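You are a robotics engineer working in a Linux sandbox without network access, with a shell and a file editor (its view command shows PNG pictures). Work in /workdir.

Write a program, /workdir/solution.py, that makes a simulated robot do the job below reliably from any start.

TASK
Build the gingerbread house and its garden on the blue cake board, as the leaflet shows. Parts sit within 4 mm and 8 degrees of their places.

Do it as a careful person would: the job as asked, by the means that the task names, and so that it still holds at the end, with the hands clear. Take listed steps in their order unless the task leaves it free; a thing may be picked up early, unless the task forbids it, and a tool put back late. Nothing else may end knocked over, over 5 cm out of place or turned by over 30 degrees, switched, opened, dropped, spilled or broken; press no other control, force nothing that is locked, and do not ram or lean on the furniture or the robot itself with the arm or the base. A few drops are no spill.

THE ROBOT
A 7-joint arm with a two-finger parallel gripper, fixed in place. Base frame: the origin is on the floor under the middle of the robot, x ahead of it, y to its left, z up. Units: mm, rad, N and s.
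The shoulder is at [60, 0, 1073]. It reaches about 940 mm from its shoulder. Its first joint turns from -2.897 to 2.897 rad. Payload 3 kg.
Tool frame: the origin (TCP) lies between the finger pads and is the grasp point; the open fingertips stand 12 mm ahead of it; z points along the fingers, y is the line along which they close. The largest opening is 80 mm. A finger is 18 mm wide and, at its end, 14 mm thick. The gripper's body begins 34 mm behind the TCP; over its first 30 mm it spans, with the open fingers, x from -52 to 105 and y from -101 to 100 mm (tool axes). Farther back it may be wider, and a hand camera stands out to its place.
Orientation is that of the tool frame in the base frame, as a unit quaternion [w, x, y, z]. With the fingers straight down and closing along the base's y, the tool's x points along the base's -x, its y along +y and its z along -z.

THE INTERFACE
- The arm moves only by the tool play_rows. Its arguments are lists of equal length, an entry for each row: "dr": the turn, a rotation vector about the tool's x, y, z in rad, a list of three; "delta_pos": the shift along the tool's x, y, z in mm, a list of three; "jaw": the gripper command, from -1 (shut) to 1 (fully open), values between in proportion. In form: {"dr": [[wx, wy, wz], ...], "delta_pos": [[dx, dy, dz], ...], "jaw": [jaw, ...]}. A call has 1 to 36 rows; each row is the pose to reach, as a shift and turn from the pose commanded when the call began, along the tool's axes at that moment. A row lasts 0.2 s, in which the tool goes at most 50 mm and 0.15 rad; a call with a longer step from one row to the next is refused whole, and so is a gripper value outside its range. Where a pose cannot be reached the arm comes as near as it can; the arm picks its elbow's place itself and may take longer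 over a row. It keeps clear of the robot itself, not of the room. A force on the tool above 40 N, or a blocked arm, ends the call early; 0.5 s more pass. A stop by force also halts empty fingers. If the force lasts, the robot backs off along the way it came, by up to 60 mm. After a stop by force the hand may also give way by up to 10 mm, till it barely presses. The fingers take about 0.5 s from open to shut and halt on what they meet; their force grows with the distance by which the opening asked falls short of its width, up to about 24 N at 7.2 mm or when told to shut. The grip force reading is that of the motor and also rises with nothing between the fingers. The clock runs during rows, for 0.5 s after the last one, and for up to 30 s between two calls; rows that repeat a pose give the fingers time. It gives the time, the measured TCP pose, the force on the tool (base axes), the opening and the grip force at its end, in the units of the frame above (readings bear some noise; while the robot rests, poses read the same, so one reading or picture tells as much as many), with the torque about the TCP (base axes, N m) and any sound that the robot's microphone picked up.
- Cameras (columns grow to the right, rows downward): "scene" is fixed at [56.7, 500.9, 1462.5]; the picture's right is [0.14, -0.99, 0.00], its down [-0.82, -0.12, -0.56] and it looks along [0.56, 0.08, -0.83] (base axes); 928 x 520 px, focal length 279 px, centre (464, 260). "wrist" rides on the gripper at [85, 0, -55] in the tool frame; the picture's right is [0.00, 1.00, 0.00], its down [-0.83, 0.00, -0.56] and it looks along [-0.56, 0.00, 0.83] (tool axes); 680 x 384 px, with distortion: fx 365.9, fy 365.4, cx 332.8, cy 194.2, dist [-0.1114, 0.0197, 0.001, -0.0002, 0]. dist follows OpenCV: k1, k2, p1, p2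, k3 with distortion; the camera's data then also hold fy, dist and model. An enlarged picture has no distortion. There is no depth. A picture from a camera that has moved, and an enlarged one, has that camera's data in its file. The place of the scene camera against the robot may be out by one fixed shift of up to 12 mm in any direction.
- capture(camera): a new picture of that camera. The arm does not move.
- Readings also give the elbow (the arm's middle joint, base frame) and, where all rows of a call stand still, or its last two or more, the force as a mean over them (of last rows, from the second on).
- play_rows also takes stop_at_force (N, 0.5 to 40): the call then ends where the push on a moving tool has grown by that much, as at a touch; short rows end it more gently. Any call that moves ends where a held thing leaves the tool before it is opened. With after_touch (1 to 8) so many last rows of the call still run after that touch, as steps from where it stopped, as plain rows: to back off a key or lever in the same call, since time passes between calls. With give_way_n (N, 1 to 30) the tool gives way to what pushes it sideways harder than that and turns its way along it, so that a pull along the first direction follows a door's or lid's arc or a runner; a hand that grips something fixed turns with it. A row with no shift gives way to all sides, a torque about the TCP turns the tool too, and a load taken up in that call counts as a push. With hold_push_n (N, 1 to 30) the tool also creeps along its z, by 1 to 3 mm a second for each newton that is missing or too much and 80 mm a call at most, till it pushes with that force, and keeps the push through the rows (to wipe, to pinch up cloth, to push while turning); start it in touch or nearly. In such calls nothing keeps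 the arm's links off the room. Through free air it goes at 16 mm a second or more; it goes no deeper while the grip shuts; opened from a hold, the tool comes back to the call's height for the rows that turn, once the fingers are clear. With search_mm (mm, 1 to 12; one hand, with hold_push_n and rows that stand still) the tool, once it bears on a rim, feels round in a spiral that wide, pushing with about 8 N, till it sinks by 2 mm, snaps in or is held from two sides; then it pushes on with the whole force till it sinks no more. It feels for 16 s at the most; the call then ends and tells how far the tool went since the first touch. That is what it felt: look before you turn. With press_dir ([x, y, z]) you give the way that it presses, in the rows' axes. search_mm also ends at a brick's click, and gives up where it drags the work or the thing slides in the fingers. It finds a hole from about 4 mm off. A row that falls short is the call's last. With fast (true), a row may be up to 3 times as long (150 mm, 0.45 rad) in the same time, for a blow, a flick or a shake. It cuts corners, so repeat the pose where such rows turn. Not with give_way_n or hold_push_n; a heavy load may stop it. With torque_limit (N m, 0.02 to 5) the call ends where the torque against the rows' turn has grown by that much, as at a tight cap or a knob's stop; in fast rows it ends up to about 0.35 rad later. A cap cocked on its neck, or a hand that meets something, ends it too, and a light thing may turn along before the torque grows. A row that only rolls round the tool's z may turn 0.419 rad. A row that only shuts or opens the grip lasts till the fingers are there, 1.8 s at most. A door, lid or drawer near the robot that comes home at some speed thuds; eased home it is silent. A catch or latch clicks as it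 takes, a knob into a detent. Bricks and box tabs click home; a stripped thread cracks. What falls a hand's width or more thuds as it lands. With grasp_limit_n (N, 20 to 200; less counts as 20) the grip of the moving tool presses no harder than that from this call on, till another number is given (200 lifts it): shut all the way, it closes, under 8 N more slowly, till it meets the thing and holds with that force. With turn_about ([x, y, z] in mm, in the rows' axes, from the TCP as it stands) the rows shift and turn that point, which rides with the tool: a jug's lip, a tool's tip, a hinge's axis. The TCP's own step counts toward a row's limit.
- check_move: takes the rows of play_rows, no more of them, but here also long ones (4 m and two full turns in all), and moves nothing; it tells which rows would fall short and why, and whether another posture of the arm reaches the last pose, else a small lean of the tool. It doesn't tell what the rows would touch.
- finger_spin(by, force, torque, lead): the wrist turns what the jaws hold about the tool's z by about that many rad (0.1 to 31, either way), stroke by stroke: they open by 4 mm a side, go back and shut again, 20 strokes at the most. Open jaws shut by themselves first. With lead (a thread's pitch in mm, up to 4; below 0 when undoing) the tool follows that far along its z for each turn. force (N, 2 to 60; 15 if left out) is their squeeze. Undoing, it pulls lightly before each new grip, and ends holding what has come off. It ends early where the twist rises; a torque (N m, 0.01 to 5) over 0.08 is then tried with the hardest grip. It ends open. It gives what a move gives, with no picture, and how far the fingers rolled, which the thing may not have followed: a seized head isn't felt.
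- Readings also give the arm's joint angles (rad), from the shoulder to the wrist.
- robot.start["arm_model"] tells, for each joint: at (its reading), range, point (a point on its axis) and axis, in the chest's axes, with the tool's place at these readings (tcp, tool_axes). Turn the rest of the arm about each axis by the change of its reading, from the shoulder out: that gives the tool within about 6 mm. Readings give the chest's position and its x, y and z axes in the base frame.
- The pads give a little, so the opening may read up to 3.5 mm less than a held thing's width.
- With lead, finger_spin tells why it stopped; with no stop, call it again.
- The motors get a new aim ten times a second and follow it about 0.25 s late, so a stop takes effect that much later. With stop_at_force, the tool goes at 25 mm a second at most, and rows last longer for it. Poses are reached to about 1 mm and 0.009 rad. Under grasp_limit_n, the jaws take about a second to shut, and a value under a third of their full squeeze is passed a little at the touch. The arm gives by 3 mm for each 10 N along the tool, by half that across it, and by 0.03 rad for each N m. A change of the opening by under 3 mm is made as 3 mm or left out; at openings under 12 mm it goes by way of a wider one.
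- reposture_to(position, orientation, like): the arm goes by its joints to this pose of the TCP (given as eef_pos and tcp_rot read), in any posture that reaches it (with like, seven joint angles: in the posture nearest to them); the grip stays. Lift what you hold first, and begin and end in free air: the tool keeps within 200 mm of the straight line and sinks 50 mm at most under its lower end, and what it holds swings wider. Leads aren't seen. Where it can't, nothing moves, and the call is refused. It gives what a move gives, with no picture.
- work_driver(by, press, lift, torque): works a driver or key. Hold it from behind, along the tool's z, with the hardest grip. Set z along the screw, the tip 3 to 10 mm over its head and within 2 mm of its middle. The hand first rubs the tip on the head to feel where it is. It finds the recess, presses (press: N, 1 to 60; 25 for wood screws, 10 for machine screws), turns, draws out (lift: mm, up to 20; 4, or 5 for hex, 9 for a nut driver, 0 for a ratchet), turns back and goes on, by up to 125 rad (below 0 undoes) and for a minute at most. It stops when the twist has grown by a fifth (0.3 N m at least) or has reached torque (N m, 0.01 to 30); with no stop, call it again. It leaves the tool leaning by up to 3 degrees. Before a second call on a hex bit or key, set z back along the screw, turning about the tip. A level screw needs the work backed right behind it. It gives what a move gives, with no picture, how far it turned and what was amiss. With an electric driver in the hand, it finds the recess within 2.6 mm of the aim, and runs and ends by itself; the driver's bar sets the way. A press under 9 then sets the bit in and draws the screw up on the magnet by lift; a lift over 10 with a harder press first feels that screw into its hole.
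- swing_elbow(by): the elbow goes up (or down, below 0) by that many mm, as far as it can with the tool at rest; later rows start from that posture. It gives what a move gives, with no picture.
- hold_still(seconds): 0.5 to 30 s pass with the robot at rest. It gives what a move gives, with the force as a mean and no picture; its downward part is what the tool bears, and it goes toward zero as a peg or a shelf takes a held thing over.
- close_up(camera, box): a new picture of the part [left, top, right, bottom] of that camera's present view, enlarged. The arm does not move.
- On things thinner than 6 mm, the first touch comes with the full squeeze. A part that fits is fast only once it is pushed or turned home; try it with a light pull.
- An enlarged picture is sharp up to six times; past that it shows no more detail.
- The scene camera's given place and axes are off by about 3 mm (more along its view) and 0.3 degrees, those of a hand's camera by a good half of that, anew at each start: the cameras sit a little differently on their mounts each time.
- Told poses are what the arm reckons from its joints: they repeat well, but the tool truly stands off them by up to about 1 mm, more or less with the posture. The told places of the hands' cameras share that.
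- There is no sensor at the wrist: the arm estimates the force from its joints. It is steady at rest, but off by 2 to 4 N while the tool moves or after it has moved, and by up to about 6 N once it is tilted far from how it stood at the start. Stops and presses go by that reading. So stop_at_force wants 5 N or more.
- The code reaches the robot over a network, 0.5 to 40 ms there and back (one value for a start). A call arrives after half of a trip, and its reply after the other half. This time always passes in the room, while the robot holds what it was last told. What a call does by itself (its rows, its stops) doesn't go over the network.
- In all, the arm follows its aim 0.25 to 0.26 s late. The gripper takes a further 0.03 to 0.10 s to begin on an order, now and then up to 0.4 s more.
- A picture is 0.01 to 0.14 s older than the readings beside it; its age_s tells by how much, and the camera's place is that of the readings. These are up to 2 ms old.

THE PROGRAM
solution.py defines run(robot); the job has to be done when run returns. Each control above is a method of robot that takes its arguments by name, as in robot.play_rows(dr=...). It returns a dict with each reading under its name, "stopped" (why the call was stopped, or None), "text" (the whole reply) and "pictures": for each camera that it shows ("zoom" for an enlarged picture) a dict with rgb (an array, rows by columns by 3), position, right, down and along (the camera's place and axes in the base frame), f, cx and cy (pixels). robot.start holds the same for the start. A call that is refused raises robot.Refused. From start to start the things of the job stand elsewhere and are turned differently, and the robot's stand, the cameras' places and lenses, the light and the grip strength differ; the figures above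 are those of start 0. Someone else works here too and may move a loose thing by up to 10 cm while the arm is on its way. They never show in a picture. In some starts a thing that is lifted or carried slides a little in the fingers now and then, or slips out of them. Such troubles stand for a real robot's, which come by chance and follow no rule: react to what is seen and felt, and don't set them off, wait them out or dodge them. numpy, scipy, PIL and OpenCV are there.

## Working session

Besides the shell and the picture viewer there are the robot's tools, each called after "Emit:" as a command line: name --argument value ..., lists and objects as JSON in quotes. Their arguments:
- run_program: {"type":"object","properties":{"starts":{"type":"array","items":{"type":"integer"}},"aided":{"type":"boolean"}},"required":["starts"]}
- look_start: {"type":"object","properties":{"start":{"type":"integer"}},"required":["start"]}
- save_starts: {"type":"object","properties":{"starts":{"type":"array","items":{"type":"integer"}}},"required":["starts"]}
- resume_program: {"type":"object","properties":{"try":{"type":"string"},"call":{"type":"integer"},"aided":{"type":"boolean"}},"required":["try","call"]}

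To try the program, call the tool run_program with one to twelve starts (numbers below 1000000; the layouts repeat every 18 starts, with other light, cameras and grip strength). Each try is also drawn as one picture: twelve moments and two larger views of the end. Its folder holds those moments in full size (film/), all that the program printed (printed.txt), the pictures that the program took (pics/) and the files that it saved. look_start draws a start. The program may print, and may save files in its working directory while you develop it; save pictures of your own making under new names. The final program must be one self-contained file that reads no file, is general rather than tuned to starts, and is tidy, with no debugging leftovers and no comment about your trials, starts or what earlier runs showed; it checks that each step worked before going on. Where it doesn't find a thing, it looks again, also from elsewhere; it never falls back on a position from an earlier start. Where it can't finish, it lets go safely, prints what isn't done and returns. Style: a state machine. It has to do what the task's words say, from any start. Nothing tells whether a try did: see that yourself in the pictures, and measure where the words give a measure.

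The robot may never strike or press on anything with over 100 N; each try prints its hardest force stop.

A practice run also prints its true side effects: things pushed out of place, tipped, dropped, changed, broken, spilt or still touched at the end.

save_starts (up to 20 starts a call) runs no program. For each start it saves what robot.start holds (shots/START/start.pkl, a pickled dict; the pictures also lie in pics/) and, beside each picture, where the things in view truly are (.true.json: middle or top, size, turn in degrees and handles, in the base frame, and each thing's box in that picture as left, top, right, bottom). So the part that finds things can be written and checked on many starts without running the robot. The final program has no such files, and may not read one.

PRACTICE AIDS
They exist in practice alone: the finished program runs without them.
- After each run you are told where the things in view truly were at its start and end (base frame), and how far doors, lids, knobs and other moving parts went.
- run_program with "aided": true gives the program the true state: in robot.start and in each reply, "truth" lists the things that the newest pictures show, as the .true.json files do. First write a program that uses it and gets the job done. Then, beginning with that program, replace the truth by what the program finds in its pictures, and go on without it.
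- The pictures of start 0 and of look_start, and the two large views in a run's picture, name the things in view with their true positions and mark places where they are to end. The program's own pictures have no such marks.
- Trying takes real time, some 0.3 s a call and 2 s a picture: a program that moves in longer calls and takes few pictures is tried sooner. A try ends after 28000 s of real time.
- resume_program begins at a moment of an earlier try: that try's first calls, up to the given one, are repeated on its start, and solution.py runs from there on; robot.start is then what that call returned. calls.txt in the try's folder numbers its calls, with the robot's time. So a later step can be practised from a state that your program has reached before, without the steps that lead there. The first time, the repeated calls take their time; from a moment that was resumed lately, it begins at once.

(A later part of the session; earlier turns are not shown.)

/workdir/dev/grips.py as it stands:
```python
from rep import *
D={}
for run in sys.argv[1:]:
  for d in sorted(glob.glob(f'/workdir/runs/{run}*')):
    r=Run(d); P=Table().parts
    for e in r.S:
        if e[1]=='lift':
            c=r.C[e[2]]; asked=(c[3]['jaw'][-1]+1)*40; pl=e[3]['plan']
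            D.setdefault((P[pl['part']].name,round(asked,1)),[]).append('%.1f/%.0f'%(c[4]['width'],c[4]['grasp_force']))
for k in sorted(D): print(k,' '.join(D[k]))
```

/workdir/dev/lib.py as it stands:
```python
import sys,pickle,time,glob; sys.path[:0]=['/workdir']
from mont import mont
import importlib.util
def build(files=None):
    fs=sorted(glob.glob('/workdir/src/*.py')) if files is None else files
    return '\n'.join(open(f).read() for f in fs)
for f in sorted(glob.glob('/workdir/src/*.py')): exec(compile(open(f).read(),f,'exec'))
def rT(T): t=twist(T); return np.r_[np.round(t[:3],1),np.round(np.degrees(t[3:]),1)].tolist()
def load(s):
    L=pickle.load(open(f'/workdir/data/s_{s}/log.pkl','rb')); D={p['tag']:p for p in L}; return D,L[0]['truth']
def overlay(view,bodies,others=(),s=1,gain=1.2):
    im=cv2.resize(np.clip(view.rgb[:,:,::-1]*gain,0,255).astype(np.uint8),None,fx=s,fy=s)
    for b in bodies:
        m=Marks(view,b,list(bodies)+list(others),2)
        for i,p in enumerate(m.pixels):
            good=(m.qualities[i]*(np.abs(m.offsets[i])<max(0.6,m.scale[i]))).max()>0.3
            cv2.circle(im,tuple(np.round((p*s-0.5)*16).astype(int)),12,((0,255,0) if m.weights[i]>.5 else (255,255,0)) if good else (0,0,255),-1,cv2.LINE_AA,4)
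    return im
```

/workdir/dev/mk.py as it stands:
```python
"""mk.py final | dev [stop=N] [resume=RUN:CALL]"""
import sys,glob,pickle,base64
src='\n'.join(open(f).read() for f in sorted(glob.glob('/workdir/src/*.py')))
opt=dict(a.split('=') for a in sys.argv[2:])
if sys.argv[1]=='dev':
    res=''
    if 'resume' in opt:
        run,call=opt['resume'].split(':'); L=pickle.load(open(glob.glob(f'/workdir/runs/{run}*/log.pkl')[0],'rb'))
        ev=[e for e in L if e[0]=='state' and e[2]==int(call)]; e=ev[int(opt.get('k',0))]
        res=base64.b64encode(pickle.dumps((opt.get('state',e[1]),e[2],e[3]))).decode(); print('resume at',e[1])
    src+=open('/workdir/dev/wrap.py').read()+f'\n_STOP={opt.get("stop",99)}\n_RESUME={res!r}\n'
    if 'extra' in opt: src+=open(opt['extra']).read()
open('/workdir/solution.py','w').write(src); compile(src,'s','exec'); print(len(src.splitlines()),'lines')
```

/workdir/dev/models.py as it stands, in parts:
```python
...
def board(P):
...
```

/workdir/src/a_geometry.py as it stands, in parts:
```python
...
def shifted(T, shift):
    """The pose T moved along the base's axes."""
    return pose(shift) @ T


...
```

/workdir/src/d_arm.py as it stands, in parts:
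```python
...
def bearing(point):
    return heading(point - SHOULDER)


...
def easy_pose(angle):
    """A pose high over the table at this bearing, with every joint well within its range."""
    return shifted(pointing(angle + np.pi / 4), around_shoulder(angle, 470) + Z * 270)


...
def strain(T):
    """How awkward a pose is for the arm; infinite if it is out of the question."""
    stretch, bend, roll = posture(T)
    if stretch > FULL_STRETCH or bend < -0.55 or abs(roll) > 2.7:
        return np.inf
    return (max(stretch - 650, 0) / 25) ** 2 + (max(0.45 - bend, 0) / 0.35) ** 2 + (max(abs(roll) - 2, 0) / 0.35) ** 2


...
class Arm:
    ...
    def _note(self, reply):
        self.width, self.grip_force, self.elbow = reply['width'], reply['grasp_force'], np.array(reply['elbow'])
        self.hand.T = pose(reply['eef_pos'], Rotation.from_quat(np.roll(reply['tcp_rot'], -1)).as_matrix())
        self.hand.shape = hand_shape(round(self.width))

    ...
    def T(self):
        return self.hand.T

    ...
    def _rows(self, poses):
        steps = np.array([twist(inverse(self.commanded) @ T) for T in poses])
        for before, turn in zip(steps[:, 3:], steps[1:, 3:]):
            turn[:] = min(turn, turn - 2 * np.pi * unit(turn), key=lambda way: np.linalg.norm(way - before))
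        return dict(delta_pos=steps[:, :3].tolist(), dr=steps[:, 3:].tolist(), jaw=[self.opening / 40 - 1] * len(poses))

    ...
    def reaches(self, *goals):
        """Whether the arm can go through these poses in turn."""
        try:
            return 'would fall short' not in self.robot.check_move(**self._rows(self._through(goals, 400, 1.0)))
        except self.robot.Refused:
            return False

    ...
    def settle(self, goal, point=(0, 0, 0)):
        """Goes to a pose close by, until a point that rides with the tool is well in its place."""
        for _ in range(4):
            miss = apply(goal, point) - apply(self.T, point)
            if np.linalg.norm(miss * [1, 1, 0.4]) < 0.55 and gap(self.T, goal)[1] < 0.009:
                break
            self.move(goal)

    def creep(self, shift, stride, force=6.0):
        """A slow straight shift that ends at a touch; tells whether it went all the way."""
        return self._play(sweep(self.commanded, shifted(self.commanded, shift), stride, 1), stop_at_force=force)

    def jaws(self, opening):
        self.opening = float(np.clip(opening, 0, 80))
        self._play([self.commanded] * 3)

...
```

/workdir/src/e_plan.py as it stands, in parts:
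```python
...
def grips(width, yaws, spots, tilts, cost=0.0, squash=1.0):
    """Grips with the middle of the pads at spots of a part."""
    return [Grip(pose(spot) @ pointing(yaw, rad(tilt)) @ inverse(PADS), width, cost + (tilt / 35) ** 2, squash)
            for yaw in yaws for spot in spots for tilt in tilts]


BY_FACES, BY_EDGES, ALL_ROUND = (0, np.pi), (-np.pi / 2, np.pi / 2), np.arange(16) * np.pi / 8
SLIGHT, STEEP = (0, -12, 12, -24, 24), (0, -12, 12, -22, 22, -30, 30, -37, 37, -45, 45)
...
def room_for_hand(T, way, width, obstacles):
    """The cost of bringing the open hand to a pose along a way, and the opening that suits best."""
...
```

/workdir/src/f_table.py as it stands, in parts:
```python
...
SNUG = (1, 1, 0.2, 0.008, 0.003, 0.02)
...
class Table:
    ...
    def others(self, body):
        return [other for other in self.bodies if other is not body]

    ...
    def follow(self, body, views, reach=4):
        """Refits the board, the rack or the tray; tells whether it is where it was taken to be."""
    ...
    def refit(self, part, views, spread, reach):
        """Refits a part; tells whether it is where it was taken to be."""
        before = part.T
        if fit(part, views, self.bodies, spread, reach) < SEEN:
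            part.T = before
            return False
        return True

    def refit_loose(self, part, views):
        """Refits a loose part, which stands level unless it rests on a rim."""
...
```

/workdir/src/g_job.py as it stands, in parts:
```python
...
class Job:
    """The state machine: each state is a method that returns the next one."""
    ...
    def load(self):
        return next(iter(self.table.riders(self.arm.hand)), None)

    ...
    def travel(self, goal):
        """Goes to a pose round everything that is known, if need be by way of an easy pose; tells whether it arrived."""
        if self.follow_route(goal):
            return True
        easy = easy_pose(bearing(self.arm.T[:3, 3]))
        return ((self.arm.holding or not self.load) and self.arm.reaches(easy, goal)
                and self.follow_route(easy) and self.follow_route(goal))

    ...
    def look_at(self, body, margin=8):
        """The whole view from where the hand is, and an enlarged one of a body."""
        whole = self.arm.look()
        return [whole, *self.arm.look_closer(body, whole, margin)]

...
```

```bash
cd /workdir/dev; python3 - <<'E'
import pickle
L=pickle.load(open('/workdir/runs/021_start5/log.pkl','rb'))
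for e in L:
    if e[0]=='call' and e[1] in (464,465,466):
        print(e[1],e[2],e[3].get('jaw'),e[4]['text'][:900]); print()
L=pickle.load(open('/workdir/runs/021_start3/log.pkl','rb'))
for e in L:
    if e[0]=='call' and e[1] in (558,):
        print(e[1],e[2],e[3].get('jaw'),e[4]['text'][:900]); print()
E
```

```text
464 play_rows [-0.16249999999999998, -0.16249999999999998] time_s: 701.8
eef_pos: [477.4, 145.3, 761.6]
tcp_rot: [-0.103, 0.829, -0.525, -0.162]
force: [-0.4, 2.0, 0.7]
torque: [-0.16, -0.01, 0.05]
width: 33.3
grasp_force: 0.0
joint angles: [0.564, 0.449, -0.258, 2.41, 1.014, 0.592, -2.625]
elbow: [248.0, 93.9, 1322.9]
joints allow a turn about the tool's z of: [4.712, -1.047]
chest position: [0.2, -0.0, 1072.9]
chest axes: [[1.0, 0.0, 0.0], [0.0, 1.0, 0.0], [0.0, 0.0, 1.0]]

465 play_rows [-0.58, -0.58, -0.58] time_s: 703.2
eef_pos: [477.2, 145.5, 761.6]
tcp_rot: [-0.103, 0.83, -0.524, -0.161]
force: [-0.2, 1.8, -0.4]
mean force: [-0.32, 1.87, -0.04]
torque: [-0.26, -0.07, 0.02]
width: 26.4
grasp_force: 0.1
joint angles: [0.564, 0.449, -0.257, 2.41, 1.014, 0.592, -2.623]
elbow: [248.0, 93.9, 1322.9]
joints allow a turn about the tool's z of: [4.712, -1.047]
chest position: [0.2, -0.0, 1072.9]
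chest axes: [[1.0, 0.0, 0.0], [0.0, 1.0, 0.0], [0.0, 0.0, 1.0]]
stopped in row 3: the held thing left the tool; the commanded pose is now the measured one

466 play_rows [-0.16249999999999998, -0.16249999999999998, -0.16249999999999998] time_s: 704.5
eef_pos: [477.2, 145.5, 761.7]
tcp_rot: [-0.103, 0.83, -0.524, -0.161]
force: [-0.2, 1.8, -0.5]
mean force: [-0.25, 1.78, -0.49]
torque: [-0.27, -0.07, 0.03]
width: 33.4
grasp_force: 0.0
joint angles: [0.564, 0.449, -0.257, 2.41, 1.014, 0.592, -2.623]
elbow: [248.0, 93.9, 1322.9]
joints allow a turn about the tool's z of: [4.712, -1.047]
chest position: [0.2, -0.0, 1072.9]
chest axes: [[1.0, 0.0, 0.0], [0.0, 1.0, 0.0], [0.0, 0.0, 1.0]]

558 play_rows [0.4375, 0.4375, 0.4375] time_s: 864.2
eef_pos: [104.7, 508.4, 780.5]
tcp_rot: [0.001, -0.389, 0.921, 0.0]
force: [-2.0, -1.1, 0.5]
mean force: [-2.08, -1.18, 0.51]
torque: [-0.05, -0.02, -0.05]
width: 56.7
grasp_force: 0.1
joint angles: [1.868, 0.49, -0.328, 2.32, 0.414, 0.384, 0.389]
elbow: [21.9, 216.0, 1315.1]
joints allow a turn about the tool's z of: [1.571, -5.061]
chest position: [-0.1, 0.1, 1073.1]
chest axes: [[1.0, 0.0, 0.0], [0.0, 1.0, 0.0], [0.0, 0.0, 1.0]]
heard: crash
stopped in row 2: the held thing left the tool; the commanded pose is now the measured one
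```

```bash
cd /workdir; sed -n '674,696p' runs/021_start5/trace.txt | cut -c1-170; cat dev/exlib.py | head -70; cat dev/ex8.py; python3 - <<'E'
import json,glob
f=sorted(glob.glob('/workdir/shots/3/**/*.true.json',recursive=True))
print(f)
for g in f:
    d=json.load(open(g))
    for t in (d if isinstance(d,list) else d.get('things',[])): print({k:t[k] for k in t if k not in('box',)})
E
```

```text
APPROACH @569 t906 real1194 purple gumdrop grip [-0.4 -1.0 20.8|13.0 -19.4 66.6] open 34/34 drop 4.0 try 3
   #570 play n3 d[0.0, 0.0, 0.0] f[0.1, 0.3, -1.1] w33.9 g0 
   #572 play n21 d[-49.6, 0.2, 81.8] f[0.3, 1.8, 1.2] w33.9 g0 
   #573 play n20 d[3.4, -53.3, 70.3] f[0.8, 0.3, 0.0] w33.9 g0 
  fit purple gumdrop [574, 575] 0.60 [0.6 0.7 -1.0|-1.6 -1.4 -2.6]
GRASP @575 t936 real1201 
   #576 play n3 d[13.3, 0.0, 47.4] f[0.2, 0.4, 0.4] w33.9 g0 
  fit purple gumdrop [577, 578] 0.54 [0.3 0.9 0.1|-0.1 -0.0 -0.1]
   #579 play n2 d[-0.9, -0.0, 0.4] f[1.5, 0.7, 0.1] w33.9 g0 
   #580 play n2 d[0.3, 0.0, 0.1] f[0.9, 0.7, 0.4] w33.9 g0 
   #581 play n2 d[-0.1, 0.3, -0.0] f[1.0, 0.8, 0.1] w33.9 g0 
   #582 play n8 d[6.0, 0.7, 20.8] f[1.4, 0.4, 0.9] w33.9 g0 
   #583 play n3 d[0.0, 0.0, 0.0] f[1.4, 0.4, 0.8] w16.9 g0 
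   #584 play n3 d[0.0, 0.0, 0.0] f[1.6, 0.3, 0.9] w33.9 g0 
   #585 play n6 d[-6.0, -0.6, -20.8] f[1.2, 1.1, -1.4] w33.9 g0 
SEEK @585 t946 real1209 
   #587 play n30 d[-90.7, 65.7, -199.9] f[1.0, 0.4, -1.8] w33.9 g0 
   #590 play n18 d[-43.2, -70.5, -4.2] f[-0.1, 0.2, -0.8] w33.9 g0 
   #593 play n16 d[-66.0, 34.1, -6.4] f[1.2, -0.5, -0.5] w33.9 g0 
   #594 play n15 d[3.6, 66.1, 0.3] f[1.1, 0.1, -0.2] w33.9 g0 
  fit board [588, 591, 595] 0.76 [0.0 0.0 0.2|0.0 -0.0 -0.0] err[0.9, 0.1, 0.9] -1 t0
  fit tray [588, 591, 595] 0.61 [0.2 0.1 0.2|0.0 -0.0 0.0]
  ident purple gumdrop [588, 591, 595] True [0.92, 0.93, 0.92, 0.94, 0.42, 0.56, 0.43, 0.58, 0.92, 0.94, 0.46, 0.61, 0.46, 0.55] at[477.9 146.7 741.7|-0.2 -0.3 130.4] 
import numpy as np, pickle, time
from scipy.spatial.transform import Rotation as Rot
VERB=0
def Rz(a): return Rot.from_rotvec([0,0,a]).as_matrix()
def Ry(a): return Rot.from_rotvec([0,a,0]).as_matrix()
def Rx(a): return Rot.from_rotvec([a,0,0]).as_matrix()
DOWN=np.diag([-1.,1,-1])
CAMP=np.array([85,0,-55.]); 
CA=np.arctan2(0.5637,0.8259)
def tool(yaw,tilt=0):
    # tilt>0: fingers point further along the viewing direction
    return Rz(yaw)@Ry(-tilt)@DOWN
class Arm:
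    def __init__(s,robot):
        s.r=robot; s.last=robot.start; s.jaw=1.; s.log=[]
    @property
    def p(s): return np.array(s.last['eef_pos'],float)
    @property
    def R(s):
        w,x,y,z=s.last['tcp_rot']; return Rot.from_quat([x,y,z,w]).as_matrix()
    def move(s,p,R=None,jaw=None,step=35.,**kw):
        if R is None: R=s.R
        if jaw is not None: s.jaw=jaw
        d=s.R.T@(np.array(p)-s.p); w=Rot.from_matrix(s.R.T@R).as_rotvec()
        n=int(max(2,np.ceil(np.linalg.norm(d)/step),np.ceil(np.linalg.norm(w)/0.13)))
        f=np.r_[np.arange(1,n+1)/n,1]
        t=time.time()
        s.last=s.r.play_rows(dr=[list(w*a) for a in f],delta_pos=[list(d*a) for a in f],jaw=[s.jaw]*len(f),**kw)
        if VERB: print('move',np.round(p,1),'err',np.round(s.p-p,1),np.round(Rot.from_matrix(s.R@R.T).as_rotvec(),3),'stop',s.last['stopped'],'q',s.last['joint angles'],'F',s.last['force'],'w',s.last['width'],s.last['grasp_force'],'t',s.last['time_s'],'pics',list(s.last.get('pictures',{}) or {}),'real %.1f'%(time.time()-t))
        return s.last
    def view(s,target,yaw,pitch,dist):
        R=tool(yaw,pitch-CA)
        along=R@np.array([-np.sin(CA),0,np.cos(CA)])
        p=np.array(target)-along*dist-R@CAMP
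        s.move(p,R)
    def zoom(s,box,cam='wrist',tag=''):
        t=time.time()
        r=s.r.close_up(camera=cam,box=[int(b) for b in box]); z=r['pictures']['zoom']
        s.log.append(dict(z,tag=tag,cam=cam,p=s.p,R=s.R,q=s.last['joint angles']))
        return z
    def shot(s,cam='wrist',tag=''):
        r=s.r.capture(camera=cam); z=r['pictures'][cam]
        s.log.append(dict(z,tag=tag,cam=cam,p=s.p,R=s.R,q=s.last['joint angles'])); return z
    def zoom_at(s,pic,pt,mm,cam='wrist',tag=''):
        d=np.array(pt)-pic['position']; z=d@pic['along']
        u=pic['cx']+pic['f']*(d@pic['right'])/z; v=pic['cy']+pic['f']*(d@pic['down'])/z
        h=pic['f']*mm/z/2; H,W=pic['rgb'].shape[:2]
        return s.zoom([max(0,u-h*W/H),max(0,v-h),min(W,u+h*W/H),min(H,v+h)],cam,tag)
    def save(s): pickle.dump(s.log,open('log.pkl','wb'))
def thing(truth,name): return [t for t in truth if t['name']==name]
def loc(t,xyz):
    return np.array(t['centre'])+Rz(np.radians(t['yaw']))@np.array(xyz,float)

def _exp(self):
    arm, table = self.arm, self.table
    trees=[p for p in table.parts if 'tree' in p.name]
    for part,(mode,opening,limit) in zip(trees,VAR):
        G=[g for g in part.kind.grips if g.cost==0] if mode=='f' else grips(33.5,BY_EDGES,[(0,0,52)],(0,))
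        grip=min(G,key=lambda g:strain(part.T@g.pose))
        arm.jaws(grip.width+12); self.travel(shifted(part.T@grip.pose,Z*70)); views=self.look_at(part); table.follow(table.rack,views,6); table.refit(part, views, (1, 1, 0.1, 0.01, 0.002, 0.02), 3)
        arm.settle(shifted(part.T@grip.pose,Z*40)); arm.creep(-Z*40,3)
        arm.opening=opening
        r=arm.robot.play_rows(**arm._rows([arm.commanded]*3),**({'grasp_limit_n':limit} if limit else {})); arm._note(r); out=[r['width'],r['grasp_force']]
        r=arm.robot.play_rows(**arm._rows([arm.commanded]*3)); out+=[r['width'],r['grasp_force']]
        arm.creep(Z*6,3,10); r=arm.robot.hold_still(seconds=2); out+=[r['width'],r['grasp_force']]; arm.look()
        print(part.name,np.round(part.centre),mode,opening,limit,out,[t['centre'] for t in _CUR['truth'] if np.linalg.norm(part.centre-t['centre'])<20])
        arm.creep(-Z*6,3,10); arm.jaws(grip.width+12); arm.creep(Z*50,5)
Job.choose=_exp
['/workdir/shots/3/pics/000_scene.true.json', '/workdir/shots/3/pics/000_wrist.true.json']
{'name': 'cake board', 'centre': [477.0, 347.0, 754.0], 'size': [290.0, 230.0, 28.0], 'yaw': -44.0, 'tilt': 0, 'foot_top_z': [740.0, 768.0]}
{'name': 'gingerbread gable', 'centre': [325.0, 592.0, 802.0], 'size': [154.0, 7.0, 105.0], 'yaw': -44.0, 'tilt': 0, 'foot_top_z': [750.0, 855.0]}
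{'name': 'gingerbread wall', 'centre': [233.0, 607.0, 779.0], 'size': [74.0, 7.0, 58.0], 'yaw': -44.0, 'tilt': 0, 'foot_top_z': [750.0, 808.0]}
{'name': 'gingerbread roof', 'centre': [706.0, 198.0, 757.0], 'size': [83.0, 120.0, 27.0], 'yaw': -50.0, 'tilt': 0, 'foot_top_z': [744.0, 771.0]}
{'name': 'dark tree biscuit', 'centre': [142.0, 548.0, 785.0], 'size': [52.0, 6.0, 70.0], 'yaw': -44.0, 'tilt': 0, 'foot_top_z': [750.0, 820.0]}
{'name': 'pale tree biscuit', 'centre': [179.0, 586.0, 789.0], 'size': [52.0, 6.0, 78.0], 'yaw': -44.0, 'tilt': 0, 'foot_top_z': [750.0, 828.0]}
{'name': 'fence wafer', 'centre': [105.0, 510.0, 767.0], 'size': [60.0, 7.0, 34.0], 'yaw': -44.0, 'tilt': 0, 'foot_top_z': [750.0, 784.0]}
{'name': 'candy stick', 'centre': [263.0, 431.0, 778.0], 'size': [12.0, 12.0, 56.0], 'yaw': -44.0, 'tilt': 0, 'foot_top_z': [750.0, 806.0]}
{'name': 'gingerbread gable', 'centre': [333.0, 658.0, 802.0], 'size': [154.0, 7.0, 105.0], 'yaw': -44.0, 'tilt': 0, 'foot_top_z': [750.0, 855.0]}
{'name': 'gingerbread wall', 'centre': [314.0, 529.0, 779.0], 'size': [74.0, 7.0, 58.0], 'yaw': -44.0, 'tilt': 0, 'foot_top_z': [750.0, 808.0]}
{'name': 'gingerbread roof', 'centre': [777.0, 114.0, 757.0], 'size': [83.0, 120.0, 27.0], 'yaw': -50.0, 'tilt': 0, 'foot_top_z': [744.0, 771.0]}
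{'name': 'dark tree biscuit', 'centre': [207.0, 485.0, 785.0], 'size': [52.0, 6.0, 70.0], 'yaw': -44.0, 'tilt': 0, 'foot_top_z': [750.0, 820.0]}
{'name': 'pale tree biscuit', 'centre': [244.0, 523.0, 789.0], 'size': [52.0, 6.0, 78.0], 'yaw': -44.0, 'tilt': 0, 'foot_top_z': [750.0, 828.0]}
{'name': 'fence wafer', 'centre': [170.0, 447.0, 767.0], 'size': [60.0, 7.0, 34.0], 'yaw': -44.0, 'tilt': 0, 'foot_top_z': [750.0, 784.0]}
{'name': 'candy stick', 'centre': [300.0, 469.0, 778.0], 'size': [12.0, 12.0, 56.0], 'yaw': -44.0, 'tilt': 0, 'foot_top_z': [750.0, 806.0]}
{'name': 'chocolate door', 'centre': [226.0, 393.0, 773.0], 'size': [30.0, 7.0, 47.0], 'yaw': -44.0, 'tilt': 0, 'foot_top_z': [750.0, 797.0]}
{'name': 'cake board', 'centre': [477.0, 347.0, 754.0], 'size': [290.0, 230.0, 28.0], 'yaw': -44.0, 'tilt': 0, 'foot_top_z': [740.0, 768.0]}
{'name': 'gingerbread gable', 'centre': [325.0, 592.0, 802.0], 'size': [154.0, 7.0, 105.0], 'yaw': -44.0, 'tilt': 0, 'foot_top_z': [750.0, 855.0]}
{'name': 'gingerbread wall', 'centre': [233.0, 607.0, 779.0], 'size': [74.0, 7.0, 58.0], 'yaw': -44.0, 'tilt': 0, 'foot_top_z': [750.0, 808.0]}
{'name': 'gingerbread roof', 'centre': [706.0, 198.0, 757.0], 'size': [83.0, 120.0, 27.0], 'yaw': -50.0, 'tilt': 0, 'foot_top_z': [744.0, 771.0]}
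{'name': 'dark tree biscuit', 'centre': [142.0, 548.0, 785.0], 'size': [52.0, 6.0, 70.0], 'yaw': -44.0, 'tilt': 0, 'foot_top_z': [750.0, 820.0]}
{'name': 'pale tree biscuit', 'centre': [179.0, 586.0, 789.0], 'size': [52.0, 6.0, 78.0], 'yaw': -44.0, 'tilt': 0, 'foot_top_z': [750.0, 828.0]}
{'name': 'fence wafer', 'centre': [105.0, 510.0, 767.0], 'size': [60.0, 7.0, 34.0], 'yaw': -44.0, 'tilt': 0, 'foot_top_z': [750.0, 784.0]}
{'name': 'candy stick', 'centre': [263.0, 431.0, 778.0], 'size': [12.0, 12.0, 56.0], 'yaw': -44.0, 'tilt': 0, 'foot_top_z': [750.0, 806.0]}
{'name': 'gingerbread gable', 'centre': [333.0, 658.0, 802.0], 'size': [154.0, 7.0, 105.0], 'yaw': -44.0, 'tilt': 0, 'foot_top_z': [750.0, 855.0]}
{'name': 'gingerbread wall', 'centre': [314.0, 529.0, 779.0], 'size': [74.0, 7.0, 58.0], 'yaw': -44.0, 'tilt': 0, 'foot_top_z': [750.0, 808.0]}
{'name': 'gingerbread roof', 'centre': [777.0, 114.0, 757.0], 'size': [83.0, 120.0, 27.0], 'yaw': -50.0, 'tilt': 0, 'foot_top_z': [744.0, 771.0]}
{'name': 'dark tree biscuit', 'centre': [207.0, 485.0, 785.0], 'size': [52.0, 6.0, 70.0], 'yaw': -44.0, 'tilt': 0, 'foot_top_z': [750.0, 820.0]}
{'name': 'pale tree biscuit', 'centre': [244.0, 523.0, 789.0], 'size': [52.0, 6.0, 78.0], 'yaw': -44.0, 'tilt': 0, 'foot_top_z': [750.0, 828.0]}
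{'name': 'fence wafer', 'centre': [170.0, 447.0, 767.0], 'size': [60.0, 7.0, 34.0], 'yaw': -44.0, 'tilt': 0, 'foot_top_z': [750.0, 784.0]}
{'name': 'candy stick', 'centre': [300.0, 469.0, 778.0], 'size': [12.0, 12.0, 56.0], 'yaw': -44.0, 'tilt': 0, 'foot_top_z': [750.0, 806.0]}
{'name': 'chocolate door', 'centre': [226.0, 393.0, 773.0], 'size': [30.0, 7.0, 47.0], 'yaw': -44.0, 'tilt': 0, 'foot_top_z': [750.0, 797.0]}
```

```bash
cd /workdir/dev; python3 rep.py 021_start5 3 0.75 r553 r556 r575 r578 r602 r657
```

```text
(no output)
```

View /workdir/m.png

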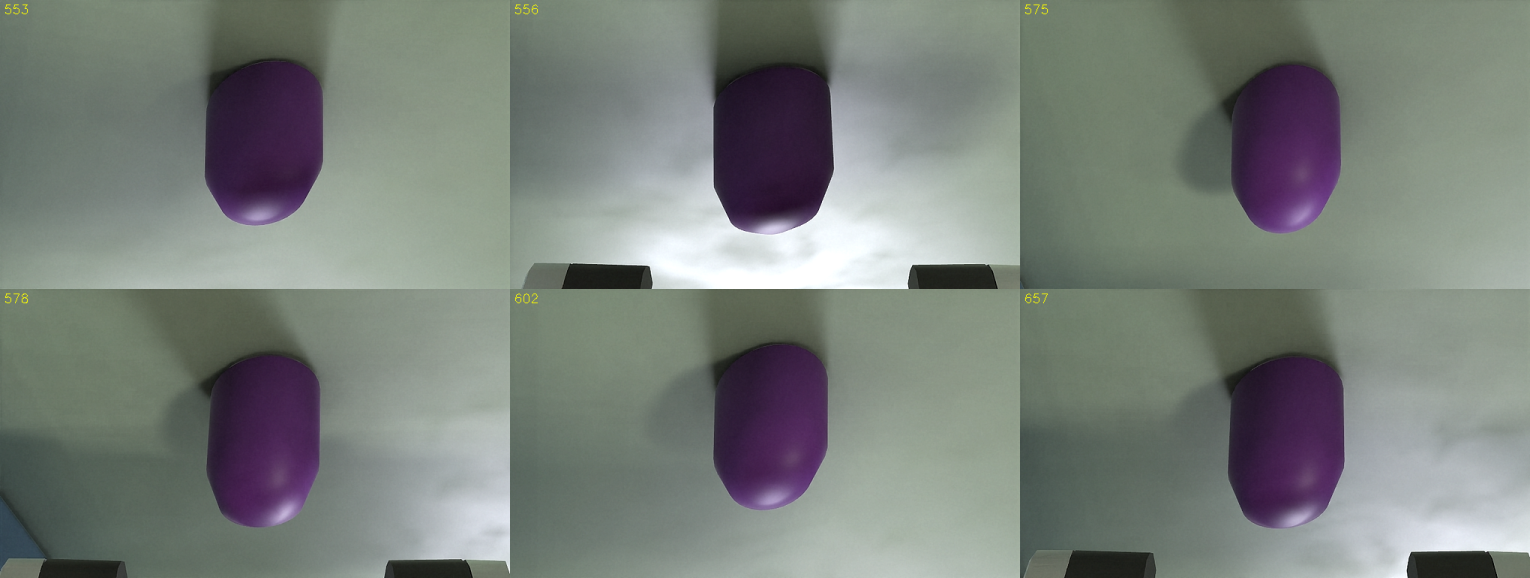

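```bash
cd /workdir/dev; python3 - <<'E'
import pickle
L=pickle.load(open('/workdir/runs/021_start1/log.pkl','rb'))
last=None
for e in L:
    if e[0]=='call' and e[4].get('truth'):
        r=[(t['size'],sorted(set(t)-{'name','centre','size','yaw','tilt','foot_top_z','box'})) for t in e[4]['truth'] if 'roof' in t['name']]
        s=str(sorted(map(str,r)))
        if s!=last and len(r)==2: print(e[1],r); last=s
E
python3 grips.py 021_start1 021_start2 021_start3 021_start5 021_start7; grep -n -A14 "APPROACH.*roof" ../runs/021_start1/trace.txt | grep -E "APPR|n3 d\[0.0, 0.0, 0.0" | cut -c1-140
```

```text
1 [([83.0, 120.0, 27.0], []), ([83.0, 120.0, 27.0], [])]
('chimney', 23.4) 26.1/8 25.9/10 26.0/14 26.0/15
('dark tree', 31.0) 33.3/8 33.7/8 33.1/10 33.5/10 33.1/10 33.3/10 32.9/14 33.1/14
('door', 26.2) 29.3/12 29.4/10 29.3/11 29.2/14 29.1/18
('gable', 2.8) 6.5/17 5.7/14 5.9/17 5.9/18 5.9/11 6.1/21 5.6/17 5.9/17 5.6/20 5.5/17
('orange gumdrop', 16.8) 17.8/5 18.0/6 17.9/4 17.7/8
('pale tree', 31.0) 33.3/8 33.3/8 33.1/9 33.3/9 33.3/8 33.3/9 33.1/14 33.1/14
('purple gumdrop', 16.8) 18.2/5 18.2/4 17.7/8
('roof', 21.8) 25.1/17
('roof', 24.8) 27.7/14 27.7/12 27.7/14 27.7/13 27.7/13 28.1/11 28.1/11 27.9/13 27.9/14 27.8/15 27.8/15 27.4/20 27.2/18
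('wall', 2.8) 5.3/15 6.5/14 6.6/19 6.6/20 6.1/21 5.9/15 5.7/17 5.5/17 5.5/21 5.5/18
('yellow gumdrop', 16.8) 18.2/3 17.8/6 17.9/7 17.8/9
225:APPROACH @187 t306 real375 roof grip [7.2 0.0 23.3|-34.3 0.0 176.7] open 42/42 drop 0.0 try 1
226-   #188 play n3 d[0.0, 0.0, 0.0] f[-0.3, -0.5, -0.2] w43.3 g0 
238:APPROACH @204 t333 real406 roof grip [7.7 0.0 23.4|0.0 -12.0 0.0] open 42/42 drop 0.0 try 1
239-   #205 play n3 d[0.0, 0.0, 0.0] f[0.6, 1.2, 2.7] w43.3 g0 
248-   #215 play n3 d[0.0, 0.0, 0.0] f[0.4, 1.5, 2.3] w27.7 g14 
274:APPROACH @234 t388 real459 roof grip [8.3 -1.1 23.3|17.3 -17.3 88.8] open 39/39 drop 0.0 try 2
275-   #235 play n3 d[0.0, 0.0, 0.0] f[0.2, 0.9, 1.6] w38.8 g0 
285-   #245 play n3 d[0.0, 0.0, 0.0] f[0.0, 0.0, 1.9] w25.1 g17 
317:APPROACH @273 t447 real532 roof grip [7.7 0.0 23.4|0.0 -12.0 0.0] open 42/42 drop 0.0 try 3
318-   #274 play n3 d[0.0, 0.0, 0.0] f[0.0, 1.0, 2.0] w42.2 g0 
327-   #284 play n3 d[0.0, 0.0, 0.0] f[-1.0, 0.3, 2.9] w27.7 g12 
358:APPROACH @311 t509 real600 roof grip [7.7 0.0 23.4|0.0 -12.0 0.0] open 42/42 drop 0.0 try 4
359-   #312 play n3 d[0.0, 0.0, 0.0] f[0.4, 0.6, 1.7] w41.8 g0 
368-   #322 play n3 d[0.0, 0.0, 0.0] f[0.7, 0.6, 3.7] w27.7 g14 
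401:APPROACH @351 t572 real667 roof grip [7.7 0.0 23.4|0.0 -12.0 0.0] open 42/42 drop 0.0 try 5
402-   #352 play n3 d[0.0, 0.0, 0.0] f[0.0, -1.2, 1.1] w41.8 g0 
412-   #363 play n3 d[0.0, 0.0, 0.0] f[0.3, 1.0, 2.0] w27.7 g13 
445:APPROACH @392 t636 real735 roof grip [7.7 0.0 23.4|0.0 -12.0 0.0] open 42/42 drop 0.0 try 6
446-   #393 play n3 d[0.0, 0.0, 0.0] f[0.0, 0.9, -0.1] w41.8 g0 
459-   #407 play n3 d[0.0, 0.0, 0.0] f[2.3, -0.4, 3.7] w27.7 g13 
```

```bash
cd /workdir/dev; cat > ex9.py <<'E'

def _exp(self):
    arm, table = self.arm, self.table
    variant = int(abs(table.board.T[0,3])//37) % 2
    out=[f'variant {variant}']
    def jaw(o, **k):
        arm.opening=float(np.clip(o,0,80)); r=arm.robot.play_rows(**arm._rows([arm.commanded]*3),**k); arm._note(r)
        if r['stopped']: arm.commanded=arm.T
        return r
    def test(part, G, mode, squeezes, ref, label):
        class K: pass
        obstacles=table.others(part)
        G=[g for g in G if strain(part.T@g.pose)<np.inf]
        G=sorted(G,key=lambda g:strain(part.T@g.pose)+g.cost)[:40]
        G=[(room_for_hand(part.T@g.pose,Z,g.width,obstacles),g) for g in G[:12]]
        G=[(c+strain(part.T@g.pose)+g.cost,o,g) for (c,o),g in G if c<np.inf and arm.reaches(easy_pose(bearing(part.centre)),shifted(part.T@g.pose,Z*70),part.T@g.pose)]
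        if not G: out.append(f'{part.name} no grip'); return
        _,o,grip=min(G,key=lambda t:t[0]); w=grip.width
        arm.jaws(o)
        if not self.travel(shifted(part.T@grip.pose,Z*70)): out.append(f'{part.name} no way'); return
        views=self.look_at(part)
        ok=(table.follow(part.carrier,views,6) and table.refit(part,views,SNUG,3)) if part.carrier else table.refit_loose(part,views)
        if not ok: out.append(f'{part.name} not seen'); return
        arm.settle(shifted(part.T@grip.pose,Z*35)); arm.creep(-Z*35,3); arm.settle(part.T@grip.pose)
        line=f'{part.name} {label} {mode} w{w} o{o}:'
        for s in squeezes:
            if mode=='two': jaw(max(w-s+3.2,w+0.8))
            r=jaw(w-s); line+=' %.1f>%.1f/%.1f'%(w-s,r['width'],r['grasp_force'])
            if r['stopped'] or r.get('sound'): line+=' STOP '+str(r['stopped'])[:40]; break
            jaw(w+3); r=jaw(w-ref); line+='(%.1f/%.0f)'%(r['width'],r['grasp_force'])
            jaw(o)
        out.append(line); jaw(o); arm.creep(Z*50,5); self.look_at(part)
    def of(n): return [p for p in table.parts if n in p.name and p.found]
    A=np.arange
    for p,m in zip(of('fence'),('two','direct')):
        if variant: test(p,grips(60,BY_EDGES,[(0,0,23)],SLIGHT),m,A(0.3,5,0.4),0.3,'edges')
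        else: test(p,grips(7,BY_FACES,[(0,0,23)],SLIGHT),m,A(1.0,7.1,0.5),1.0,'faces')
    for p,m in zip(of('stick'),('two','direct')): test(p,p.kind.grips,m,A(1.0,9,0.6),1.5,'')
    for p,m in zip(of('gumdrop'),('two','direct','direct')): test(p,[g for g in p.kind.grips if g.cost<0.3],m,A(1.0,7,0.4),1.5,'')
    for p,m in zip(of('roof'),('two','direct')):
        if variant: test(p,grips(25,BY_EDGES,[(8.3,0,20.5)],STEEP),m,A(0,8,0.5),1.0,'edges')
        else: test(p,grips(28,BY_FACES,[(8.3,0,20.5)],STEEP),m,A(1.5,9,0.6),1.5,'faces')
    for p in of('chimney'): test(p,[g for g in p.kind.grips if g.width==26],('two','direct')[variant],A(1.5,9,0.6),1.5,'')
    for p in of('door'): test(p,p.kind.grips,('two','direct')[variant],A(1.5,9,0.6),1.5,'')
    for p,m in zip(of('pale'),('two','direct')): test(p,p.kind.grips,m,A(1.5,9,0.6),1.5,'')
    for p,m in zip(of('wall'),('two','direct')): test(p,p.kind.grips,m,A(2,7.1,1),2,'')
    open('squeeze.txt','w').write('\n'.join(out)+'\n')
Job.choose=_exp
E
python3 - <<'E'
import pickle,numpy as np
for s in (1,2,3,5,7):
    L=pickle.load(open(f'/workdir/runs/021_start{s}/log.pkl','rb'))
    d=[e for e in L if e[0]=='state' and e[1]=='choose'][0][3]
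    print(s,d['snap'][1][2][0,3],int(abs(d['snap'][1][2][0,3])//37)%2)
E
cd ..; python3 dev/mk.py dev extra=dev/ex9.py
```

```text
1 572.2269280213116 1
2 501.86173532829275 1
3 476.8405652191059 0
5 506.38603083636826 1
7 490.5042118595624 1
1907 lines
```

```bash
cd /workdir; sed -i 's|variant = int(abs(table.board.T\[0,3\])//37) % 2|variant = int(table.board.T[0,3] > 504 or table.board.T[0,3] < 0)|' dev/ex9.py; python3 dev/mk.py dev extra=dev/ex9.py
```

```text
1907 lines
```

Emit:
run_program --starts '[1,2,3,5]' --aided true

```text
start 1: the program ran to its end; ended at 1106 s after 955 calls; force stops 0; side effects: house roof0 broken; house tree high0 broken; house fence0 broken; house tree high1 broken; house fence1 broken; house chimney broken; picture: runs/022_start1/film.png
truly, at the start (base frame, mm): cake board middle [573.0, 422.0, 754.0], turned -43.0 degrees; gingerbread gable middle [399.0, 647.0, 802.0], turned -44.0 degrees; gingerbread wall middle [308.0, 661.0, 779.0], turned -44.0 degrees; gingerbread roof middle [779.0, 256.0, 757.0], turned -52.0 degrees; dark tree biscuit middle [217.0, 601.0, 785.0], turned -44.0 degrees; pale tree biscuit middle [254.0, 640.0, 789.0], turned -44.0 degrees; fence wafer middle [180.0, 563.0, 767.0], turned -44.0 degrees; candy stick middle [339.0, 485.0, 778.0], turned -44.0 degrees; gingerbread gable middle [407.0, 713.0, 802.0], turned -44.0 degrees; gingerbread wall middle [389.0, 584.0, 779.0], turned -44.0 degrees; gingerbread roof middle [847.0, 170.0, 757.0], turned -52.0 degrees; dark tree biscuit middle [282.0, 539.0, 785.0], turned -44.0 degrees; pale tree biscuit middle [319.0, 577.0, 789.0], turned -44.0 degrees; fence wafer middle [246.0, 501.0, 767.0], turned -44.0 degrees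; candy stick middle [375.0, 524.0, 778.0], turned -44.0 degrees; chocolate door middle [302.0, 447.0, 773.0], turned -44.0 degrees
truly, at the end (base frame, mm): cake board middle [573.0, 422.0, 754.0], turned -43.0 degrees; gingerbread gable middle [399.0, 647.0, 802.0], turned -44.0 degrees; gingerbread wall middle [308.0, 662.0, 779.0], turned -44.0 degrees; gingerbread roof middle [779.0, 257.0, 757.0], turned -52.0 degrees; dark tree biscuit middle [217.0, 601.0, 785.0], turned -44.0 degrees; pale tree biscuit middle [254.0, 640.0, 789.0], turned -44.0 degrees; fence wafer middle [-11879.0, 354.0, -59983.0], turned -44.0 degrees; gingerbread gable middle [407.0, 713.0, 802.0], turned -44.0 degrees; gingerbread wall middle [389.0, 585.0, 779.0], turned -44.0 degrees; gingerbread roof middle [817.0, 171.0, 757.0], turned -52.0 degrees; dark tree biscuit middle [282.0, 539.0, 785.0], turned -44.0 degrees; pale tree biscuit middle [319.0, 577.0, 789.0], turned -44.0 degrees; fence wafer middle [-16122.0, 4596.0, -59983.0], turned -44.0 degrees; biscuit chimney middle [-17536.0, 6010.0, -59977.0], turned 24.0 degrees; gumdrop middle [673.0, 171.0, 755.0], turned -41.0 degrees; gumdrop middle [747.0, 124.0, 755.0], turned -83.0 degrees
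real 1209 s, sim 1106 s, calls 955

start 2: the program ran to its end; ended at 1189 s after 986 calls; force stops 0; side effects: none; picture: runs/022_start2/film.png
truly, at the start (base frame, mm): cake board middle [502.0, 350.0, 754.0], turned -53.0 degrees; gingerbread gable middle [330.0, 578.0, 802.0], turned -48.0 degrees; gingerbread wall middle [239.0, 598.0, 779.0], turned -48.0 degrees; gingerbread roof middle [718.0, 219.0, 757.0], turned -43.0 degrees; dark tree biscuit middle [145.0, 544.0, 785.0], turned -48.0 degrees; pale tree biscuit middle [184.0, 580.0, 789.0], turned -48.0 degrees; fence wafer middle [106.0, 508.0, 767.0], turned -48.0 degrees; candy stick middle [259.0, 420.0, 778.0], turned -48.0 degrees; gingerbread gable middle [342.0, 643.0, 802.0], turned -48.0 degrees; gingerbread wall middle [315.0, 515.0, 779.0], turned -48.0 degrees; gingerbread roof middle [798.0, 144.0, 757.0], turned -43.0 degrees; dark tree biscuit middle [206.0, 478.0, 785.0], turned -48.0 degrees; pale tree biscuit middle [245.0, 513.0, 789.0], turned -48.0 degrees; fence wafer middle [167.0, 442.0, 767.0], turned -48.0 degrees; candy stick middle [298.0, 456.0, 778.0], turned -48.0 degrees; chocolate door middle [219.0, 384.0, 773.0], turned -48.0 degrees
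truly, at the end (base frame, mm): cake board middle [502.0, 350.0, 754.0], turned -53.0 degrees; gingerbread gable middle [330.0, 578.0, 802.0], turned -48.0 degrees; gingerbread wall middle [240.0, 598.0, 779.0], turned -48.0 degrees; gingerbread roof middle [718.0, 219.0, 757.0], turned -43.0 degrees; dark tree biscuit middle [145.0, 544.0, 785.0], turned -48.0 degrees; pale tree biscuit middle [185.0, 580.0, 789.0], turned -48.0 degrees; fence wafer middle [106.0, 508.0, 767.0], turned -48.0 degrees; candy stick middle [259.0, 420.0, 778.0], turned -46.0 degrees; gingerbread gable middle [342.0, 643.0, 802.0], turned -48.0 degrees; gingerbread wall middle [314.0, 516.0, 779.0], turned -48.0 degrees; gingerbread roof middle [799.0, 144.0, 757.0], turned -43.0 degrees; dark tree biscuit middle [206.0, 478.0, 785.0], turned -48.0 degrees; pale tree biscuit middle [245.0, 514.0, 789.0], turned -48.0 degrees; fence wafer middle [167.0, 442.0, 767.0], turned -48.0 degrees; candy stick middle [297.0, 456.0, 778.0], turned -48.0 degrees; chocolate door middle [219.0, 384.0, 773.0], turned -47.0 degrees
real 1318 s, sim 1189 s, calls 986

start 3: the program ran to its end; ended at 975 s after 812 calls; force stops 1, the hardest at 72 N; side effects: house tree high0 broken; house tree high1 broken; house chimney broken; picture: runs/022_start3/film.png
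truly, at the start (base frame, mm): cake board middle [477.0, 347.0, 754.0], turned -44.0 degrees; gingerbread gable middle [325.0, 592.0, 802.0], turned -44.0 degrees; gingerbread wall middle [233.0, 607.0, 779.0], turned -44.0 degrees; gingerbread roof middle [706.0, 198.0, 757.0], turned -50.0 degrees; dark tree biscuit middle [142.0, 548.0, 785.0], turned -44.0 degrees; pale tree biscuit middle [179.0, 586.0, 789.0], turned -44.0 degrees; fence wafer middle [105.0, 510.0, 767.0], turned -44.0 degrees; candy stick middle [263.0, 431.0, 778.0], turned -44.0 degrees; gingerbread gable middle [333.0, 658.0, 802.0], turned -44.0 degrees; gingerbread wall middle [314.0, 529.0, 779.0], turned -44.0 degrees; gingerbread roof middle [777.0, 114.0, 757.0], turned -50.0 degrees; dark tree biscuit middle [207.0, 485.0, 785.0], turned -44.0 degrees; pale tree biscuit middle [244.0, 523.0, 789.0], turned -44.0 degrees; fence wafer middle [170.0, 447.0, 767.0], turned -44.0 degrees; candy stick middle [300.0, 469.0, 778.0], turned -44.0 degrees; chocolate door middle [226.0, 393.0, 773.0], turned -44.0 degrees
truly, at the end (base frame, mm): cake board middle [477.0, 347.0, 754.0], turned -44.0 degrees; gingerbread gable middle [325.0, 592.0, 802.0], turned -44.0 degrees; gingerbread wall middle [233.0, 607.0, 779.0], turned -44.0 degrees; gingerbread roof middle [709.0, 196.0, 757.0], turned -49.0 degrees; dark tree biscuit middle [142.0, 548.0, 785.0], turned -44.0 degrees; pale tree biscuit middle [-11243.0, -424.0, -59961.0], turned -44.0 degrees; fence wafer middle [105.0, 510.0, 767.0], turned -44.0 degrees; candy stick middle [263.0, 430.0, 778.0], turned -44.0 degrees; gingerbread gable middle [333.0, 658.0, 802.0], turned -44.0 degrees; gingerbread wall middle [313.0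, 529.0, 779.0], turned -44.0 degrees; gingerbread roof middle [781.0, 112.0, 757.0], turned -49.0 degrees; dark tree biscuit middle [207.0, 485.0, 785.0], turned -44.0 degrees; pale tree biscuit middle [-15486.0, 3819.0, -59961.0], turned -44.0 degrees; fence wafer middle [170.0, 447.0, 767.0], turned -44.0 degrees; candy stick middle [299.0, 469.0, 778.0], turned -44.0 degrees; chocolate door middle [226.0, 392.0, 773.0], turned -44.0 degrees
real 1140 s, sim 975 s, calls 812

start 5: the program ran to its end; ended at 1295 s after 1102 calls; force stops 0; side effects: house roof0 broken; house tree high0 broken; house fence0 broken; house roof1 broken; house tree high1 broken; house fence1 broken; picture: runs/022_start5/film.png
truly, at the start (base frame, mm): cake board middle [506.0, 340.0, 754.0], turned -39.0 degrees; gingerbread gable middle [330.0, 578.0, 802.0], turned -45.0 degrees; gingerbread wall middle [239.0, 594.0, 779.0], turned -45.0 degrees; gingerbread roof middle [710.0, 194.0, 757.0], turned -48.0 degrees; dark tree biscuit middle [147.0, 536.0, 785.0], turned -45.0 degrees; pale tree biscuit middle [185.0, 573.0, 789.0], turned -45.0 degrees; fence wafer middle [110.0, 499.0, 767.0], turned -45.0 degrees; candy stick middle [266.0, 417.0, 778.0], turned -45.0 degrees; gingerbread gable middle [339.0, 643.0, 802.0], turned -45.0 degrees; gingerbread wall middle [318.0, 515.0, 779.0], turned -45.0 degrees; gingerbread roof middle [783.0, 112.0, 757.0], turned -48.0 degrees; dark tree biscuit middle [211.0, 472.0, 785.0], turned -45.0 degrees; pale tree biscuit middle [248.0, 510.0, 789.0], turned -45.0 degrees; fence wafer middle [173.0, 435.0, 767.0], turned -45.0 degrees; candy stick middle [303.0, 455.0, 778.0], turned -45.0 degrees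; chocolate door middle [228.0, 380.0, 773.0], turned -45.0 degrees
truly, at the end (base frame, mm): cake board middle [506.0, 340.0, 754.0], turned -39.0 degrees; gingerbread gable middle [330.0, 578.0, 802.0], turned -45.0 degrees; gingerbread wall middle [239.0, 594.0, 779.0], turned -46.0 degrees; gingerbread roof middle [711.0, 193.0, 757.0], turned -48.0 degrees; dark tree biscuit middle [147.0, 536.0, 785.0], turned -45.0 degrees; pale tree biscuit middle [185.0, 573.0, 789.0], turned -45.0 degrees; fence wafer middle [-11950.0, 283.0, -59983.0], turned -45.0 degrees; candy stick middle [266.0, 417.0, 778.0], turned -45.0 degrees; gingerbread gable middle [340.0, 643.0, 802.0], turned -45.0 degrees; gingerbread wall middle [318.0, 515.0, 779.0], turned -45.0 degrees; gingerbread roof middle [783.0, 112.0, 757.0], turned -48.0 degrees; dark tree biscuit middle [211.0, 472.0, 785.0], turned -45.0 degrees; pale tree biscuit middle [249.0, 509.0, 789.0], turned -45.0 degrees; fence wafer middle [-16193.0, 4526.0, -59983.0], turned -45.0 degrees; candy stick middle [304.0, 455.0, 778.0], turned -45.0 degrees; chocolate door middle [229.0, 380.0, 773.0], turned -45.0 degrees
real 1443 s, sim 1295 s, calls 1102
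```

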